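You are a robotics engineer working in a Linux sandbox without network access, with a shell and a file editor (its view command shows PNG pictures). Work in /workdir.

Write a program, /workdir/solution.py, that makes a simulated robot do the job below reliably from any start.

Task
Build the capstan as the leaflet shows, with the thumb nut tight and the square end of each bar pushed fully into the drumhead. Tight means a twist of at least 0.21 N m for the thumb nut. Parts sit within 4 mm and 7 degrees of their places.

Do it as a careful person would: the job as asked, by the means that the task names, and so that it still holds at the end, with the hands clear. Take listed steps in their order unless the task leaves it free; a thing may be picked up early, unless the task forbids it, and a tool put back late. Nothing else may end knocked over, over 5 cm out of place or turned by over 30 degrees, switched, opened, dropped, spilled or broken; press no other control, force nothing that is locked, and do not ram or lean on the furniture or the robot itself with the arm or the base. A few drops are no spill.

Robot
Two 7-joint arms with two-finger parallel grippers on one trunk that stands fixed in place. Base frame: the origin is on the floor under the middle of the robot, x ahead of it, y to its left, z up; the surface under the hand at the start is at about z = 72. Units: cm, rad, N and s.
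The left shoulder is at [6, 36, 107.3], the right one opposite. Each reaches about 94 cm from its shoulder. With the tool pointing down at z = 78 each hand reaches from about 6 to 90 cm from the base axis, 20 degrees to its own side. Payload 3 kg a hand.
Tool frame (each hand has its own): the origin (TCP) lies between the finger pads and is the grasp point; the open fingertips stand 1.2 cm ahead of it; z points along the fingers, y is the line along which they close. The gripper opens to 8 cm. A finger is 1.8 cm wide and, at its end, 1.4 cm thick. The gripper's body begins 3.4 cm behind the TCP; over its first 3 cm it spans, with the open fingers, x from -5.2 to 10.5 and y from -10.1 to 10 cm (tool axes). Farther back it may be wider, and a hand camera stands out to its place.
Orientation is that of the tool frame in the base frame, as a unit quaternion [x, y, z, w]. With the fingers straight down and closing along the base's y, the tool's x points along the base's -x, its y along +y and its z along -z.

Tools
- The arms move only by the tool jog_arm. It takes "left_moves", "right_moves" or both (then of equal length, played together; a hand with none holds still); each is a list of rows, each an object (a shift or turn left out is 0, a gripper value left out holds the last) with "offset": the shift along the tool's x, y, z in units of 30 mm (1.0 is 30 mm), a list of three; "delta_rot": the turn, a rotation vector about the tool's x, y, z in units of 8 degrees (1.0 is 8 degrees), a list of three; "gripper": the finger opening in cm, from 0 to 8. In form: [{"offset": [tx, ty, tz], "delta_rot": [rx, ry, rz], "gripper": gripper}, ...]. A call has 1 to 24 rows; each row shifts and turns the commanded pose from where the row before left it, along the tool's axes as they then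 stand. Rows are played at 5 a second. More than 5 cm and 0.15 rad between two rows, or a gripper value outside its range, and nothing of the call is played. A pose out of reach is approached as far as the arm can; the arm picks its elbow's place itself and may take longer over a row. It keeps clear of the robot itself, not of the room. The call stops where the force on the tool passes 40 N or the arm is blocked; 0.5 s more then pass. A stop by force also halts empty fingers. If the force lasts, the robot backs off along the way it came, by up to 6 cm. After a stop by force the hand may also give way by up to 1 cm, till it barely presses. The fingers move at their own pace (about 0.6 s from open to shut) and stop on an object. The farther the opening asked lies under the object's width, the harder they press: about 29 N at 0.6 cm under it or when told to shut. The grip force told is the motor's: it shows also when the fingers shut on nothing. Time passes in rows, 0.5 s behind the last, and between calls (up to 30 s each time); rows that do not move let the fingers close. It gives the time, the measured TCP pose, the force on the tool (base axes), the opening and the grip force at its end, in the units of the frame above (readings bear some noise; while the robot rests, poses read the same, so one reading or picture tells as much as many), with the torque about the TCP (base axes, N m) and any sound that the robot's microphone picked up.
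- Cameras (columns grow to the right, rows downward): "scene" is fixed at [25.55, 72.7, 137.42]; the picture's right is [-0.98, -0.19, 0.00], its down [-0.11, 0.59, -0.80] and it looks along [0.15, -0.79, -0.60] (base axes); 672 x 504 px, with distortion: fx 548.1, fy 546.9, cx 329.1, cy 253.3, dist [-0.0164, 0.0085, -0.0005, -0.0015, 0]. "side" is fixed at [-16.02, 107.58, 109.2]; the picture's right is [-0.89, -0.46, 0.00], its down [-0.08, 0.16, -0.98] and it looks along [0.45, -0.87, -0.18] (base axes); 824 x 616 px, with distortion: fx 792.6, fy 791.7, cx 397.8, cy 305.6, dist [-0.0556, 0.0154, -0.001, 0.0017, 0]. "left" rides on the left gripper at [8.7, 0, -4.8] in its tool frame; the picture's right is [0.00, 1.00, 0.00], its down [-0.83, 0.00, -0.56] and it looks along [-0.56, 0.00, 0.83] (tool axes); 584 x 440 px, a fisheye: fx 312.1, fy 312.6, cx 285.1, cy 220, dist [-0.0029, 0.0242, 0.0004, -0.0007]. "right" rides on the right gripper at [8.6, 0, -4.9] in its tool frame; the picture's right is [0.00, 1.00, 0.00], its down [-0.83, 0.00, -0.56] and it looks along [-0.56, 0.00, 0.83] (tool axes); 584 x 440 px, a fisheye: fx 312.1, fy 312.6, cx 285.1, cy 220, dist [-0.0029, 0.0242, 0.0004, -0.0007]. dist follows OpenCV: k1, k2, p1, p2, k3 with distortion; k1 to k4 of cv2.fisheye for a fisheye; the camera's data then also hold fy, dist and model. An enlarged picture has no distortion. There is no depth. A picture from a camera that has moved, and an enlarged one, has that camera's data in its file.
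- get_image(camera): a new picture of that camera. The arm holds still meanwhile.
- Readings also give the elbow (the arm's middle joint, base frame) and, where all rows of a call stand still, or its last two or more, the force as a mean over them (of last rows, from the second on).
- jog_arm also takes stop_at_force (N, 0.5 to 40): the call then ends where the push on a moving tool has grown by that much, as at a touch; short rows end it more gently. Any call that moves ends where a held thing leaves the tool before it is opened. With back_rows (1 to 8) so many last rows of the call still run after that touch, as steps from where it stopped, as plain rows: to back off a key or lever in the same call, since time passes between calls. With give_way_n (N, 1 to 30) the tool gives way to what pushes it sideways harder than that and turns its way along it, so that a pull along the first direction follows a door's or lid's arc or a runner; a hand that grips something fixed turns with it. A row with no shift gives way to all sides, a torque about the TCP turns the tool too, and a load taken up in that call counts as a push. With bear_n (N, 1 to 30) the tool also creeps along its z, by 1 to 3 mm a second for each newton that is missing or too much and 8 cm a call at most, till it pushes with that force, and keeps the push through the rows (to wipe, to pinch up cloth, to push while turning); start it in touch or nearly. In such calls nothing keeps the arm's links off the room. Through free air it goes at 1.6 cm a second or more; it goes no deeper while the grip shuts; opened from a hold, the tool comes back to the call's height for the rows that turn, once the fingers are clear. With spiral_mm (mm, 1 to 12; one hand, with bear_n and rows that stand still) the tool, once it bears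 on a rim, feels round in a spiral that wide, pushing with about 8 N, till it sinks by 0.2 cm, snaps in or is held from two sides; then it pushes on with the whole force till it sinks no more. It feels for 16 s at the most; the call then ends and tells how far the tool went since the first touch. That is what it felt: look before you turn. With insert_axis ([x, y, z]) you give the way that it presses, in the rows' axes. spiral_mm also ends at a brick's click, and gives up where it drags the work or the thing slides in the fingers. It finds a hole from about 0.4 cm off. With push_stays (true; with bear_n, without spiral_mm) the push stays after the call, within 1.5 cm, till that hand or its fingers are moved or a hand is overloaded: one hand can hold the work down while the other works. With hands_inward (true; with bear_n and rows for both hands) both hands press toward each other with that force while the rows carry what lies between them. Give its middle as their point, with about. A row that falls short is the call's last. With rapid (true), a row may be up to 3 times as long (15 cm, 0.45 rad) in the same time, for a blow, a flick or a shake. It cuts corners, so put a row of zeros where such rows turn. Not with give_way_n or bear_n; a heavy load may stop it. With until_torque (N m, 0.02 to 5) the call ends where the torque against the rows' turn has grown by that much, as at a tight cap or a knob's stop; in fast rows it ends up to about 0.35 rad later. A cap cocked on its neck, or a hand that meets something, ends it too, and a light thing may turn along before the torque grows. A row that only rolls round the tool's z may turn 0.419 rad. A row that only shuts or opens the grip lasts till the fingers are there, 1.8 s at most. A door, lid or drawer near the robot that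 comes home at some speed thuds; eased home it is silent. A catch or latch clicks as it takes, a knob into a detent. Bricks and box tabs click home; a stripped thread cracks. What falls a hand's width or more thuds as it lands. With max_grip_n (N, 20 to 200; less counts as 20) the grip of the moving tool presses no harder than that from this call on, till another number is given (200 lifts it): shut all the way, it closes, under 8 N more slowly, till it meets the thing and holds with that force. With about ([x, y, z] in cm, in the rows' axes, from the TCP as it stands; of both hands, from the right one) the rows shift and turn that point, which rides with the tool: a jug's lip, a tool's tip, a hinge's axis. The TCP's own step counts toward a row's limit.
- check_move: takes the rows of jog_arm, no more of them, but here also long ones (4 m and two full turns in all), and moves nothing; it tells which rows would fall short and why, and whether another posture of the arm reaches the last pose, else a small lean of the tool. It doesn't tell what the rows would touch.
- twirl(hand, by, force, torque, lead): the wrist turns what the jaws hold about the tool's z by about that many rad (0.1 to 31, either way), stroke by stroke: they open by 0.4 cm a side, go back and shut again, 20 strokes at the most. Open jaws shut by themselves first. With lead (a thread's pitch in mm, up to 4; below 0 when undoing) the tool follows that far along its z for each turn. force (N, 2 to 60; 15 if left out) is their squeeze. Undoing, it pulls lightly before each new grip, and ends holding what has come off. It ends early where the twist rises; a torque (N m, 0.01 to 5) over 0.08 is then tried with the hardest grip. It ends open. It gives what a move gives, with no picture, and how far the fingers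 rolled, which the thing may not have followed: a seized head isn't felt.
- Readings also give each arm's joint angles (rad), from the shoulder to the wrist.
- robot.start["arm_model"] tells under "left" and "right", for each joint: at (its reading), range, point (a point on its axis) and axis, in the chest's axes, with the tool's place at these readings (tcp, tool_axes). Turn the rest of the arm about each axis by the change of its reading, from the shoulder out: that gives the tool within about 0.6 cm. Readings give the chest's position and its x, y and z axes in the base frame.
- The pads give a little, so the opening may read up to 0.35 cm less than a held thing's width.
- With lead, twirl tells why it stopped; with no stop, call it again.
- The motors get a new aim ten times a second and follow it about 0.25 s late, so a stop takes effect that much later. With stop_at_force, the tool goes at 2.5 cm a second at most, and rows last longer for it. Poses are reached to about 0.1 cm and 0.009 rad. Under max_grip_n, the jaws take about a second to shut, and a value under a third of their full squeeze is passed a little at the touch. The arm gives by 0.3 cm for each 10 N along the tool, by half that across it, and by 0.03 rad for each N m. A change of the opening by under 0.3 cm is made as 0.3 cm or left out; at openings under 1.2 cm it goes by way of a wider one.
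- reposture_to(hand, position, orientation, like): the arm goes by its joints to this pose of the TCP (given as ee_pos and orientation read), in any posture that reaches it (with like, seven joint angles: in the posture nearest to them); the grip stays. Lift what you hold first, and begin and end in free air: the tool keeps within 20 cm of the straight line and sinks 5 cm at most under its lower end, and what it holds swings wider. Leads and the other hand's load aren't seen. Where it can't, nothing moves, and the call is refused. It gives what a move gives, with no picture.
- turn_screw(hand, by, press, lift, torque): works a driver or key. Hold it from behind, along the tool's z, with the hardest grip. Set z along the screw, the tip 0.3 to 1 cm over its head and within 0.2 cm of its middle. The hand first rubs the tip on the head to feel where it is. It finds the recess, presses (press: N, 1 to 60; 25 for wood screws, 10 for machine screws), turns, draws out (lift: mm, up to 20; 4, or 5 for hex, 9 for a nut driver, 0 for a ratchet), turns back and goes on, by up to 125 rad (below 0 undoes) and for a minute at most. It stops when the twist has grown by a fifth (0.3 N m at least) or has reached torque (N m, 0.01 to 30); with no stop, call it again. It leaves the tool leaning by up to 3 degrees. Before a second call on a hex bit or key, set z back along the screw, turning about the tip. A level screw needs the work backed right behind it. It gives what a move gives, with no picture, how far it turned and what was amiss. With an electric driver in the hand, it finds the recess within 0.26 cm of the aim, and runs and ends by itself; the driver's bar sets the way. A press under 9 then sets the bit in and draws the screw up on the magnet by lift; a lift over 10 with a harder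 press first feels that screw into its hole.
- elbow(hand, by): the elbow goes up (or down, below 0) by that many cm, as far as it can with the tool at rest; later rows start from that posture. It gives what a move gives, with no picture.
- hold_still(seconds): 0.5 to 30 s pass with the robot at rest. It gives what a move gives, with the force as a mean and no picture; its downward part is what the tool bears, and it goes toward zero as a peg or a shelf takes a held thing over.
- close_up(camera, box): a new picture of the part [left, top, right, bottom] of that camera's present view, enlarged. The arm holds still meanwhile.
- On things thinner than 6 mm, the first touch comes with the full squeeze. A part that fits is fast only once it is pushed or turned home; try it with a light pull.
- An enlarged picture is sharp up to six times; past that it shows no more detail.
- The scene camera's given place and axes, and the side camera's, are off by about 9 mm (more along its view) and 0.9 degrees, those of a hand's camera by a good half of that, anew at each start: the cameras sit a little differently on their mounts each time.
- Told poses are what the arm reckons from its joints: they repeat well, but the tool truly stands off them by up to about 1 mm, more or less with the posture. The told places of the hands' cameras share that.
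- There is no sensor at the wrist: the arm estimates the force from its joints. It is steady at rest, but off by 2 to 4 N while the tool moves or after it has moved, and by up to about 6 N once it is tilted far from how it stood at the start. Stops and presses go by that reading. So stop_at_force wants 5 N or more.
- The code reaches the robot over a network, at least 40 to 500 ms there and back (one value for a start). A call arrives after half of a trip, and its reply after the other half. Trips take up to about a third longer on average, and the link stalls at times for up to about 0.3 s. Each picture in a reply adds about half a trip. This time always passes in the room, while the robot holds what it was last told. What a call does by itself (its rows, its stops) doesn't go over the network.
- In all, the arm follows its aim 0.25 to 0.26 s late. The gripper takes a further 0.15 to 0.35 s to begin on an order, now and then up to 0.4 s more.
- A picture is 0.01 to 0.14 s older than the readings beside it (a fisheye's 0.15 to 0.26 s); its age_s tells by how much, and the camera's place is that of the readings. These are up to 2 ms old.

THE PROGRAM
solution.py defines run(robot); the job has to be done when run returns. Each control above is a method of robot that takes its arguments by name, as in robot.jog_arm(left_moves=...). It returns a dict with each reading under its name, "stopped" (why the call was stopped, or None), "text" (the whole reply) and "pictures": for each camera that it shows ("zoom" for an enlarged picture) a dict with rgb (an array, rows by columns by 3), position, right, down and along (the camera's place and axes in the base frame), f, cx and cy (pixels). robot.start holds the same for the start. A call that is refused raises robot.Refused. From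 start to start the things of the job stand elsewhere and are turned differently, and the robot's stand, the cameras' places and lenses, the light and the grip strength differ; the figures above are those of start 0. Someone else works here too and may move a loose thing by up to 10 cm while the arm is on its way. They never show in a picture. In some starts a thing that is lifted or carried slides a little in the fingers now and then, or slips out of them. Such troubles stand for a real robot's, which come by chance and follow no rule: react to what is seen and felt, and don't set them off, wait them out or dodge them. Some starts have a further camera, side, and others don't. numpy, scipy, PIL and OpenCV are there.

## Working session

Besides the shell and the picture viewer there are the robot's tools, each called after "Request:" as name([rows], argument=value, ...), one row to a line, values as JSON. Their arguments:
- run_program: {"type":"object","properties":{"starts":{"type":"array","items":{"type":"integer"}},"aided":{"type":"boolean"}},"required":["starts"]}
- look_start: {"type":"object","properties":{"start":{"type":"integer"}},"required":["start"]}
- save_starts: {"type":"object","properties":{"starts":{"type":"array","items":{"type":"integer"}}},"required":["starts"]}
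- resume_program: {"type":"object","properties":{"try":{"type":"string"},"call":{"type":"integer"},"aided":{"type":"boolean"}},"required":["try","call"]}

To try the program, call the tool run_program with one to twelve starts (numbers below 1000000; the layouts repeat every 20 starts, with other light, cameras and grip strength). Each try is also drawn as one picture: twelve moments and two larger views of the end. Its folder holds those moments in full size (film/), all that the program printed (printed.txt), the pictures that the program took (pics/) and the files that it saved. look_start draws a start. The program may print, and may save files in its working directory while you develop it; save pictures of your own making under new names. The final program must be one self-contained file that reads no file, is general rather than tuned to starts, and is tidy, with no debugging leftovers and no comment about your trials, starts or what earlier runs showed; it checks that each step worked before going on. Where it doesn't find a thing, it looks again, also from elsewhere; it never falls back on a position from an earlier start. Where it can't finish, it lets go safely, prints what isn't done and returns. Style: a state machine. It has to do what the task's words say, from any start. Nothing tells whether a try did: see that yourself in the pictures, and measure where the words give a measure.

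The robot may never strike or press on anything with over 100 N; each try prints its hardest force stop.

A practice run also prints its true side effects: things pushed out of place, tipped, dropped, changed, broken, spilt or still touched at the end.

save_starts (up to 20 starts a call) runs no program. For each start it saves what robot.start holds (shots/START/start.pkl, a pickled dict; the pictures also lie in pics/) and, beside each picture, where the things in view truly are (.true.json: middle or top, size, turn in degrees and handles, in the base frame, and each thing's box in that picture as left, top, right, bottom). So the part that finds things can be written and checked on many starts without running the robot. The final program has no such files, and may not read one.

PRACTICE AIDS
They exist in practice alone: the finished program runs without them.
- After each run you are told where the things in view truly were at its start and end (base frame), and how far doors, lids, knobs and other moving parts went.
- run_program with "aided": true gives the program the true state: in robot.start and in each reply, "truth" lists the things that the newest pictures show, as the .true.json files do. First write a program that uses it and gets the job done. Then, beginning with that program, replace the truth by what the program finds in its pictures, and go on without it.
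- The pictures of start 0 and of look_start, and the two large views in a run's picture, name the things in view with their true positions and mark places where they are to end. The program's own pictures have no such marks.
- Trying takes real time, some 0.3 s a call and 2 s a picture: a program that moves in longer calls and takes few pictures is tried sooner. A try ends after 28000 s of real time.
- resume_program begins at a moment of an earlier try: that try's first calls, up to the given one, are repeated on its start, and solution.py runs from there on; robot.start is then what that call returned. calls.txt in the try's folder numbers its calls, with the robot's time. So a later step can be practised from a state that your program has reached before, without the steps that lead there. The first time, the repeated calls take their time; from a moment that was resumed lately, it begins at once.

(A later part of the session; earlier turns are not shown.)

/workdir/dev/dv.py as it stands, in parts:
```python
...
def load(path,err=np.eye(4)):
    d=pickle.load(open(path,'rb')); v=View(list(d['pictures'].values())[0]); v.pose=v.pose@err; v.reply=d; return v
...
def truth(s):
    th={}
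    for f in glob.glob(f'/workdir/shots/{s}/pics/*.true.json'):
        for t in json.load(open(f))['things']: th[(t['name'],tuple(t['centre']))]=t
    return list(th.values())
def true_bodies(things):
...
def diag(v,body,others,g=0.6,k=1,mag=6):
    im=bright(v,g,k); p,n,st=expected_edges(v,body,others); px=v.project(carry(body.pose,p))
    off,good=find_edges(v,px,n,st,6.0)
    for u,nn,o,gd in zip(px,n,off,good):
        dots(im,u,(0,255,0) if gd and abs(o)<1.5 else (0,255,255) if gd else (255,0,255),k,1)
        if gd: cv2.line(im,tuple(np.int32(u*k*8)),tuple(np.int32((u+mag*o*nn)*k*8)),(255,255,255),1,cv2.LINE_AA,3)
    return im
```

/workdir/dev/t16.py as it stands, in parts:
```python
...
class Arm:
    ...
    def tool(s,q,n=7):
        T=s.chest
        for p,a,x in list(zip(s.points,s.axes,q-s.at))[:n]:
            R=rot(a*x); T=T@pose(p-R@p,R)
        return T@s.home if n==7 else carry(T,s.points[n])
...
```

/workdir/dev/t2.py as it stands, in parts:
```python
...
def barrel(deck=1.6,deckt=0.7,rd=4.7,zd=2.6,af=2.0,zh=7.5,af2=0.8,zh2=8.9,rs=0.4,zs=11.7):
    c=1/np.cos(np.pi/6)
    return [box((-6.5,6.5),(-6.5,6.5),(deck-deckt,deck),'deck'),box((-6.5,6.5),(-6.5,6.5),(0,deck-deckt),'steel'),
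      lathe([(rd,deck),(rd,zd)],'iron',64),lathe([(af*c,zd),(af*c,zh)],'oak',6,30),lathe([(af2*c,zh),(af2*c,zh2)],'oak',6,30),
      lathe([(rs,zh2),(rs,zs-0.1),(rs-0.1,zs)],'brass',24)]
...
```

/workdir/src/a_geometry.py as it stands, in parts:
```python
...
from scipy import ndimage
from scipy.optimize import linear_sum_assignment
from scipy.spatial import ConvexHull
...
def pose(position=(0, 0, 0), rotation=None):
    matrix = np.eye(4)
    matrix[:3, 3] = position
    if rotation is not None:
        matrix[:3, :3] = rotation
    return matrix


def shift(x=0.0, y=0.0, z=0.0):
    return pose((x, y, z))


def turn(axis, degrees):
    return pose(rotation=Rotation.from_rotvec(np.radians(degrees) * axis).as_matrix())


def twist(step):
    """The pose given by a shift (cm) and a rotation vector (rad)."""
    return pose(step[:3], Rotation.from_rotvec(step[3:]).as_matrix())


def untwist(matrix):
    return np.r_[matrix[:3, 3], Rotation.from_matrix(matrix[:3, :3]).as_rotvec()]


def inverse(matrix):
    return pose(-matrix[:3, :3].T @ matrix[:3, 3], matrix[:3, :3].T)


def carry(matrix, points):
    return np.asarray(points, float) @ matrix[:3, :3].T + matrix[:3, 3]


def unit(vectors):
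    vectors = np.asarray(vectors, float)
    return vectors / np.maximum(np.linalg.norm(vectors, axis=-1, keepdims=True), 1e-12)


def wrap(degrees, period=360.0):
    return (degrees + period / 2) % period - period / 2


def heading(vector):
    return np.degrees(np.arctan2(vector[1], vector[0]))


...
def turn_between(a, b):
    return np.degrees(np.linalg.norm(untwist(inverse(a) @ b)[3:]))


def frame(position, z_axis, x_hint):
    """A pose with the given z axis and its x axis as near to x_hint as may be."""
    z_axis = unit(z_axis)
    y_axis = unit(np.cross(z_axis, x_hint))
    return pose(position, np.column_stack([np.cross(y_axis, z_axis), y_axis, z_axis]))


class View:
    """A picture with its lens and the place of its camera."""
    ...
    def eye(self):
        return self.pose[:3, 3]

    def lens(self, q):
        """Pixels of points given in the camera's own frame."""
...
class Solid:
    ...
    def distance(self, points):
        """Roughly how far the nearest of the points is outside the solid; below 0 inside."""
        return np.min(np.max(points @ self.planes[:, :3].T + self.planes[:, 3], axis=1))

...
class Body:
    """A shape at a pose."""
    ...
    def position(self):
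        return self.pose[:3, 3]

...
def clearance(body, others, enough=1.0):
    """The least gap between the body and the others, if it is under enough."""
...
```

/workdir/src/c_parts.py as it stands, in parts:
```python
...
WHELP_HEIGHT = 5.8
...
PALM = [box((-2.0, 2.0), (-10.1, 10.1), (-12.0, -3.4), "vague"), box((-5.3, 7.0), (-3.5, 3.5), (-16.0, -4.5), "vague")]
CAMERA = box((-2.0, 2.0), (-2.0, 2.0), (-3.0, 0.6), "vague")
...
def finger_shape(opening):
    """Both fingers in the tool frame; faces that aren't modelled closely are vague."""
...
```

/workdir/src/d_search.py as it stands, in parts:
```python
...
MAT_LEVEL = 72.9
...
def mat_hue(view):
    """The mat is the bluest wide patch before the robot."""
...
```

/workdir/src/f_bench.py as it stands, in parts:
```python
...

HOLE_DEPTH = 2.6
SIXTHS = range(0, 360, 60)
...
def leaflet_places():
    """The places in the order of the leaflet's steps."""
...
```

View /workdir/start0/pics/000_scene.png

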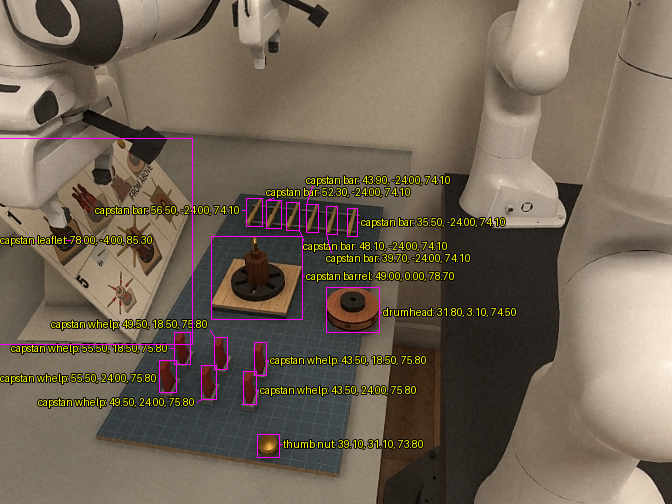

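View /workdir/start0/pics/000_left.png

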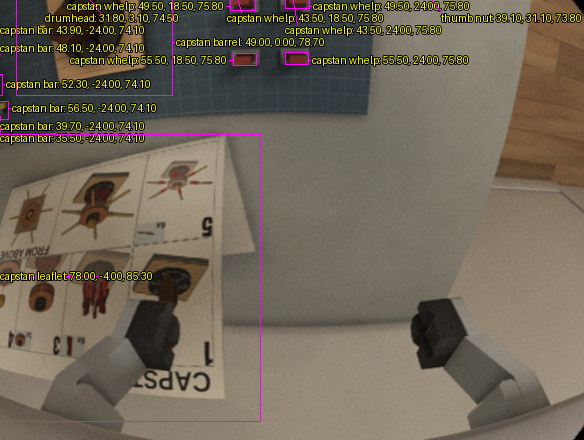

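```bash
cd /workdir && cp src/e_hand.py dev/e_hand_old.py && cat > src/e_hand.py <<'EOF'


# ----------------------------------------------------------------------------
# The arms and hands
# ----------------------------------------------------------------------------

DOWN = np.diag([-1.0, 1.0, -1.0, 1.0])
OUT_OF_REACH = 1000.0


class Trouble(Exception):
    """A step did not go as planned."""


def stance(position, yaw, tilt=0.0):
    """A tool pose with the fingers down; its camera stands out opposite to yaw and rises with tilt."""
    return pose(position) @ turn(Z, yaw) @ turn(Y, tilt) @ DOWN


def yaw_of(tool):
    return heading(tool[:3, 1]) - 90


class Arm:
    """The joints of one arm: what it can reach, and in which posture."""

    def __init__(self, start, side):
        model = start["arm_model"][side]
        self.sign = 1 if side == "left" else -1
        self.zero, self.points, self.axes = (np.array(model[key], float) for key in ("at", "point", "axis"))
        self.limits = np.array(model["range"]).T + [[0.1], [-0.1]]
        self.home = pose(model["tcp"], np.array(model["tool_axes"]).T)
        self.chest = pose(start["chest position"], np.array(start["chest axes"]).T)
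        self.shoulder = carry(self.chest, self.points[0])

    def chain(self, joints):
        """The tool's pose, and a point on each joint's axis with that axis."""
        link, points, axes = self.chest, [], []
        for point, axis, angle in zip(self.points, self.axes, joints - self.zero):
            points.append(carry(link, point))
            axes.append(link[:3, :3] @ axis)
            rotation = cv2.Rodrigues(axis * angle)[0]
            link = link @ pose(point - rotation @ point, rotation)
        return link @ self.home, np.array(points), np.array(axes)

    def bearing(self, point):
        return heading(point - self.shoulder)

    def stretch(self, tool):
        """The least distance from shoulder to wrist for a tool pose; the straight arm has 71.9."""
        x, y, z = carry(inverse(tool), self.shoulder)
        return np.hypot(np.hypot(x, y) - 8.8, z + 20.7)

    def posture(self, tool):
        """Joint angles for a tool pose, with the elbow upright or else leaning inward; None if there are none."""
        if not 21.8 < self.stretch(tool) < 71.0:
            return None

        def misses(joints, weight):
            there = self.chain(joints)[0]
            turned = cv2.Rodrigues(there[:3, :3] @ tool[:3, :3].T)[0].ravel()
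            return np.r_[(there - tool)[:3, 3], 30 * turned, weight * joints[2]]

        def slopes(joints, weight):
            there, points, axes = self.chain(joints)
            return np.vstack([np.cross(axes, there[:3, 3] - points).T, 30 * axes.T, weight * np.eye(7)[2]])

        bearing = self.bearing(tool[:3, 3])
        roll = wrap(self.sign * (yaw_of(tool) - bearing) + 23) - 23
        joints = np.clip(np.radians([-self.sign * bearing, 15, 0, 115, 0, 45, roll]), *self.limits)
        for weight in (1.0, 0.2):
            result = least_squares(misses, joints, slopes, self.limits, ftol=1e-4, max_nfev=40, args=(weight,))
            joints = result.x
            if np.linalg.norm(result.fun[:6]) < 0.1:
                return joints
        return None

    def strain(self, tool):
        """Near 0 for an easy pose; grows as the arm straightens, folds up or leans."""
        joints = self.posture(tool)
        if joints is None:
            return OUT_OF_REACH
        _, points, _ = self.chain(joints)
        across = unit(np.cross(points[1] - points[3], points[5] - points[3]))
        stretch = self.stretch(tool)
        return np.exp((stretch - 68.0) / 2) + np.exp((22.0 - stretch) / 2) + 2 * across[2] ** 2
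EOF
sed -i 's/^from scipy.optimize import linear_sum_assignment/from scipy.optimize import least_squares, linear_sum_assignment/' src/a_geometry.py
mv src/g_job.py dev/g_job_old.py; sed -i 's/^HOLE_DEPTH = 2.6/HOLE_DEPTH = 2.4/' src/f_bench.py
cat > dev/t17.py <<'EOF'
from dv import *
import time
G={'whelp':stance((1.17,0,WHELP_HEIGHT),180,-6),'bar':stance((3.9,0,.37),180)}
t=time.time();n=0
for s in range(20):
    st=pickle.load(open(f'/workdir/shots/{s}/start.pkl','rb')); A=[Arm(st,'left'),Arm(st,'right')]
    B=true_bodies(truth(s)); barrel=[b for k,b in B if k=='barrel'][0]
    f=lambda T:'/'.join('--' if x>100 else '%.1f'%x for x in (a.strain(T) for a in A))
    P=leaflet_places()
    o=lambda k:sorted([b for kk,b in B if kk==k],key=lambda b:b.position[0])
    print(s,barrel.position[:2],'nut',[b.position.round(1)-barrel.position for k,b in B if k=='nut'][0],'drum',[b.position.round(1)-barrel.position for k,b in B if k=='drum'][0])
    if s in (0,5,9,13,15,19,8):
        print('   Wpick',*[f(b.pose@G['whelp']) for b in o('whelp')],' Wput',*[f(barrel.pose@p.where@G['whelp']) for p in P[:6]])
        print('   Bpick',*[f(b.pose@G['bar']) for b in o('bar')],' Bput',*[f(barrel.pose@p.where@shift(3)@G['bar']) for p in P[8:]])
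print(time.time()-t)
print(np.degrees(A[0].limits).round())
EOF
cd dev && python3 t17.py
```

```text
0 [49.  0.] nut [-9.9  31.1   0.05] drum [-17.2    3.1    0.05]
   Wpick 0.0/0.0 0.0/0.0 0.0/0.0 0.0/0.1 0.0/0.1 0.0/0.9  Wput 0.3/0.0 0.0/0.0 0.0/0.0 0.0/0.3 0.0/0.0 0.0/0.0
   Bpick --/0.1 --/0.0 --/0.0 --/0.0 --/0.0 --/0.0  Bput 0.3/0.0 0.0/0.0 0.0/0.0 0.0/0.3 0.0/0.0 0.0/0.0
1 [59.  5.] nut [-5.7  10.    0.05] drum [-15.1    8.9    0.05]
2 [64.  0.] nut [-1.5  37.7  -0.85] drum [-13.    22.5    0.05]
3 [54.  5.] nut [-11.3   12.5    0.05] drum [-18.2   22.2    0.05]
4 [49.  0.] nut [-6.6  10.5   0.05] drum [-20.1    3.1    0.05]
5 [59. 10.] nut [-20.7   11.8   -0.55] drum [-12.6    1.     0.05]
   Wpick 0.0/2.8 0.0/-- 0.0/-- 0.0/-- 0.0/-- 0.0/--  Wput 0.1/0.0 0.0/0.1 0.0/0.5 0.0/1.2 0.0/0.0 0.0/0.0
   Bpick 0.4/0.0 0.4/0.0 0.4/0.0 0.6/0.0 1.1/0.0 3.5/0.0  Bput 0.1/0.0 0.0/0.2 0.0/3.1 0.0/2.3 0.0/0.0 0.0/0.0
6 [64.  5.] nut [-21.    28.5   -0.85] drum [-14.3   13.2    0.05]
7 [59.  5.] nut [-21.2    8.7   -0.85] drum [-16.5   24.4    0.05]
8 [49.  5.] nut [-6.   29.    0.05] drum [-16.4   28.3    0.05]
   Wpick 0.0/0.0 0.0/0.2 0.0/0.1 0.0/1.1 0.0/0.8 0.0/--  Wput 0.2/0.0 0.0/0.0 0.0/0.0 0.0/0.5 0.0/0.0 0.0/0.0
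   Bpick 1.0/0.0 0.9/0.0 0.8/0.0 0.9/0.0 1.0/0.0 1.4/0.0  Bput 0.2/0.0 0.0/0.0 0.0/0.0 0.0/0.6 0.0/0.0 0.0/0.0
9 [ 59. -10.] nut [-20.7    8.4   -0.55] drum [-14.9   -8.8    0.05]
   Wpick 0.1/0.0 0.0/0.0 0.1/0.0 0.0/0.1 0.1/0.2 0.0/1.0  Wput 1.2/0.0 0.5/0.0 0.1/0.0 0.0/0.1 0.0/0.0 0.0/0.0
   Bpick --/0.0 --/0.0 --/0.0 --/0.0 --/0.0 --/0.0  Bput 2.3/0.0 3.1/0.0 0.2/0.0 0.0/0.1 0.0/0.0 0.0/0.0
10 [54.  0.] nut [-7.8   9.5   0.05] drum [-17.1   15.7    0.05]
11 [49. -5.] nut [-10.6    6.8    0.05] drum [-16.7   22.6    0.05]
12 [59.  0.] nut [-14.9   -0.9    0.05] drum [-13.6   17.     0.05]
13 [69.  5.] nut [-7.8  10.9   0.05] drum [-15.2   23.9    0.05]
   Wpick 0.0/-- 0.0/-- 0.0/-- 0.0/-- 0.1/-- 0.0/--  Wput 0.3/0.1 0.6/1.7 0.2/-- 0.0/3.0 0.0/0.2 0.0/0.0
   Bpick 1.3/0.0 2.5/0.0 --/0.0 --/0.0 --/0.0 --/0.2  Bput 0.5/0.1 3.5/4.4 0.6/-- 0.0/-- 0.0/0.1 0.0/0.0
14 [64.  0.] nut [-8.4  14.5   0.05] drum [-15.2    4.7    0.05]
15 [64. -5.] nut [-10.8   32.3    0.05] drum [-15.9   13.6    0.05]
   Wpick 0.0/0.1 0.0/0.4 0.0/0.6 0.0/3.5 0.0/-- 0.0/--  Wput 0.9/0.0 0.8/0.0 0.2/0.1 0.0/0.2 0.0/0.0 0.0/0.0
   Bpick --/0.0 --/0.0 --/0.0 --/0.0 --/0.0 --/0.0  Bput 1.7/0.0 --/0.1 0.5/0.4 0.0/0.2 0.0/0.0 0.0/0.0
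16 [54.  5.] nut [-11.1    7.3    0.05] drum [-16.4   -5.1    0.05]
17 [54.  5.] nut [-10.8   -0.8    0.05] drum [-17.8   15.2    0.05]
18 [54.  0.] nut [-9.7  32.1   0.05] drum [-14.6   23.3    0.05]
19 [69.  0.] nut [-21.1   21.9   -0.85] drum [-20.5   -0.6   -0.05]
   Wpick 0.0/2.0 0.0/-- 0.0/-- 0.0/-- 0.1/-- 0.1/--  Wput 0.8/0.0 1.8/0.5 0.5/1.8 0.0/0.8 0.0/0.0 0.0/0.0
   Bpick --/0.0 --/0.0 --/0.0 --/0.0 --/0.0 --/0.1  Bput 1.8/0.0 --/1.5 1.5/-- 0.0/1.8 0.0/0.0 0.0/0.0
1.488903522491455
[[-158.  -93. -158.   12. -158.  -27. -203.]
 [ 158.   93.  158.  168.  158.  173.  113.]]
```

```bash
cd /workdir && cat >> src/e_hand.py <<'EOF'


class Hand:
    """One arm with its gripper, its camera and the part that it holds."""

    def __init__(self, robot, readings, side):
        self.robot, self.readings, self.side = robot, readings, side
        self.arm = Arm(robot.start, side)
        self.aim = self.pose
        self.lens = View(robot.start["pictures"][side])
        self.mount = inverse(self.pose) @ self.lens.pose
        self.white = None
        self.load = None

    def reading(self, name):
        return np.array(self.readings[f"{self.side}_{name}"], float)

    @property
    def pose(self):
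        return pose(self.reading("ee_pos"), Rotation.from_quat(self.reading("orientation")).as_matrix())

    @property
    def opening(self):
        return float(self.reading("grip_width"))

    @property
    def fingers(self):
        return Body(finger_shape(round(max(self.opening, 0.1), 1)), self.pose)

    @property
    def held(self):
        """The part in the fingers, in the base frame; load has it in the tool frame."""
        return Body(self.load.shape, self.pose @ self.load.pose)

    def room(self, tool, opening, obstacles):
        """The least gap that the gripper and its camera would leave at a pose."""
        return min(clearance(Body(finger_shape(round(opening, 1)) + PALM, tool), obstacles),
                   clearance(Body([CAMERA], tool @ self.mount), obstacles))

    def lowest(self, tool):
        """The height of the lowest point of the gripper and its load at a pose."""
        points = [carry(self.mount, CAMERA.points), PALM[0].points, self.fingers.shape[0].points]
        if self.load:
            points.append(self.load.points)
        return carry(tool, np.concatenate(points))[:, 2].min()

    def call(self, control, **arguments):
        """Use a control that moves this hand; tells why it stopped early, if it did."""
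        try:
            reply = getattr(self.robot, control)(**arguments)
        except self.robot.Refused as refusal:
            raise Trouble(f"{control} was refused: {refusal}")
        self.readings.update(reply)
        self.aim = self.pose
        return reply["stopped"]

    def path(self, goals, step):
        """Poses from the present aim through the goals, no further apart than one row may be."""
        poses = [self.aim]
        for goal in goals:
            start = poses[-1]
            way = untwist(inverse(start) @ goal)
            count = np.ceil(max(np.linalg.norm(way[:3]) / step, np.linalg.norm(way[3:]) / min(0.14, step / 10), 1e-3))
            poses += [start @ twist(way * share) for share in np.arange(1, count + 1) / count]
        return poses

    def play(self, poses, opening=None, **options):
        """Lead the tool through the poses; tells why it stopped early, if it did."""
        steps = [untwist(inverse(a) @ b) for a, b in zip(poses, poses[1:])]
        rows = [{"offset": (s[:3] / 3).tolist(), "delta_rot": (np.degrees(s[3:]) / 8).tolist()} for s in steps]
        if opening is not None:
            rows[0]["gripper"] = float(opening)
        stopped = None
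        for first in range(0, len(rows), 24):
            stopped = stopped or self.call("jog_arm", **{f"{self.side}_moves": rows[first:first + 24]}, **options)
        miss = untwist(inverse(poses[-1]) @ self.pose)
        if not stopped and "bear_n" not in options and np.linalg.norm(miss[:3]) < 0.6:
            self.aim = poses[-1] @ twist(0.25 * miss)
        return stopped

    def arrive(self, goal, stopped):
        if stopped:
            raise Trouble(f"the {self.side} hand was stopped: {stopped}")
        if np.linalg.norm((self.pose - goal)[:3, 3]) > 1.0 or turn_between(self.pose, goal) > 4:
            raise Trouble(f"the {self.side} hand falls short of its goal")

    def go(self, *goals, step=4.5, opening=None):
        """Move in straight lines through free air."""
        poses = self.path(goals, step)
        self.arrive(goals[-1], self.play(poses + poses[-1:], opening))

    def swing(self, goal, floor, splits=4):
        """Move by the joints into a chosen posture, in stages wherever the hand would sag under floor."""
        start, end = self.reading("joint angles"), self.arm.posture(goal)
        if end is None:
            raise Trouble(f"the {self.side} hand cannot reach its goal")
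        passed = [self.arm.chain(joints)[0] for joints in np.linspace(start, end, 11)]
        if splits and min(map(self.lowest, passed)) < floor:
            halfway = stance((self.aim + goal)[:3, 3] / 2, yaw_of(passed[5]))
            self.swing(self.over(halfway, floor + 2), floor, splits - 1)
            self.swing(goal, floor, splits - 1)
        else:
            orientation = Rotation.from_matrix(goal[:3, :3]).as_quat()
            self.arrive(goal, self.call("reposture_to", hand=self.side, position=goal[:3, 3].tolist(),
                                        orientation=orientation.tolist(), like=end.tolist()))

    def over(self, tool, level):
        """The pose raised till all that hangs from the arm is above level, and kept well within reach."""
        raised = shift(z=max(0.0, level - self.lowest(tool))) @ tool
        outward = unit((raised[:3, 3] - self.arm.shoulder) * (1, 1, 0))
        stretch = self.arm.stretch(raised)
        return pose(outward * (np.clip(stretch, 23.5, 69.5) - stretch)) @ raised

    def travel(self, goal, opening=None):
        """Rise above all that stands on the bench, go across and come down to the goal."""
        start, end = self.over(self.aim, FREE_LEVEL), self.over(goal, FREE_LEVEL)
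        if turn_between(start, end) < 20 and np.linalg.norm((end - start)[:3, 3]) < 12:
            self.go(start, end, goal, opening=opening)
            return
        if not np.allclose(start, self.aim, atol=0.2) or abs((opening or self.opening) - self.opening) > 0.2:
            self.go(start, opening=opening)
        self.swing(end, FREE_LEVEL - 1.3)
        if not np.allclose(end, goal, atol=0.2):
            self.go(goal)

    def feel(self, goal, force, step=0.5):
        """Move until the goal is reached or the push has grown by force; true at a touch."""
        return bool(self.play(self.path([goal], step), stop_at_force=force))

    def set_fingers(self, opening):
        self.play([self.aim] * 3, opening)

    def camera_stance(self, point, yaw, tilt, distance):
        """The tool pose from which the camera has the point in its middle at that distance."""
        tool = stance((0, 0, 0), yaw, tilt)
        return pose(point - carry(tool @ self.mount, distance * Z)) @ tool

    def look(self, points=None):
        """A picture from the hand's camera, enlarged to just show the points if there are any."""
        if points is None:
            picture = self.robot.get_image(camera=self.side)["pictures"][self.side]
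        else:
            pixels = self.lens.lens(carry(inverse(self.pose @ self.mount), points))
            size = np.array([self.lens.width, self.lens.height]) - 1
            low, high = np.clip(pixels.min(0), 0, size), np.clip(pixels.max(0), 0, size)
            half = np.clip(np.max(high - low) / 2 + 8, 40, size / 2)
            middle = np.clip((low + high) / 2, half, size - half)
            window = [int(value) for value in (*(middle - half), *(middle + half))]
            picture = self.robot.close_up(camera=self.side, box=window)["pictures"]["zoom"]
        view = View(picture)
        view.tool, view.fingers = self.pose, self.fingers
        view.pose = view.tool @ self.mount
        if self.white is None:
            self.white = mat_hue(view)
        view.white = self.white
        return view
EOF
python3 - <<'EOF'
import re
p='/workdir/src/e_hand.py'; s=open(p).read()
s=s.replace("OUT_OF_REACH = 1000.0\n","OUT_OF_REACH = 1000.0\nFREE_LEVEL = MAT_LEVEL + 15.0\n")
open(p,'w').write(s)
EOF
grep -n "whelp\|TEXT" runs/012_start0/printed.txt | head -5; sed -n 1,12p runs/023_start0/calls.txt | cut -c1-200; grep -h "TEXT" runs/013_start0/printed.txt | head -4 | cut -c1-500
```

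```text
40:whelp [([43.6, 24.4, 75.8], 75, np.float64(1.0)), ([49.8, 18.9, 75.8], 60, np.float64(1.0)), ([49.7, 24.5, 75.8], 60, np.float64(1.0)), ([55.4, 18.5, 75.8], -90, np.float64(1.0)), ([55.7, 24.2, 75.8], -120, np.float64(1.0)), ([56.5, 27.0, 74.0], -105, np.float64(0.0))]
1 1.6 s jog_arm
2 1.8 s get_image
3 3.5 s jog_arm
4 3.7 s get_image
5 6.9 s jog_arm
6 9.1 s jog_arm
7 9.2 s close_up
8 11.2 s jog_arm
9 11.3 s close_up
10 14.3 s jog_arm
11 14.4 s close_up
12 16.3 s jog_arm
```

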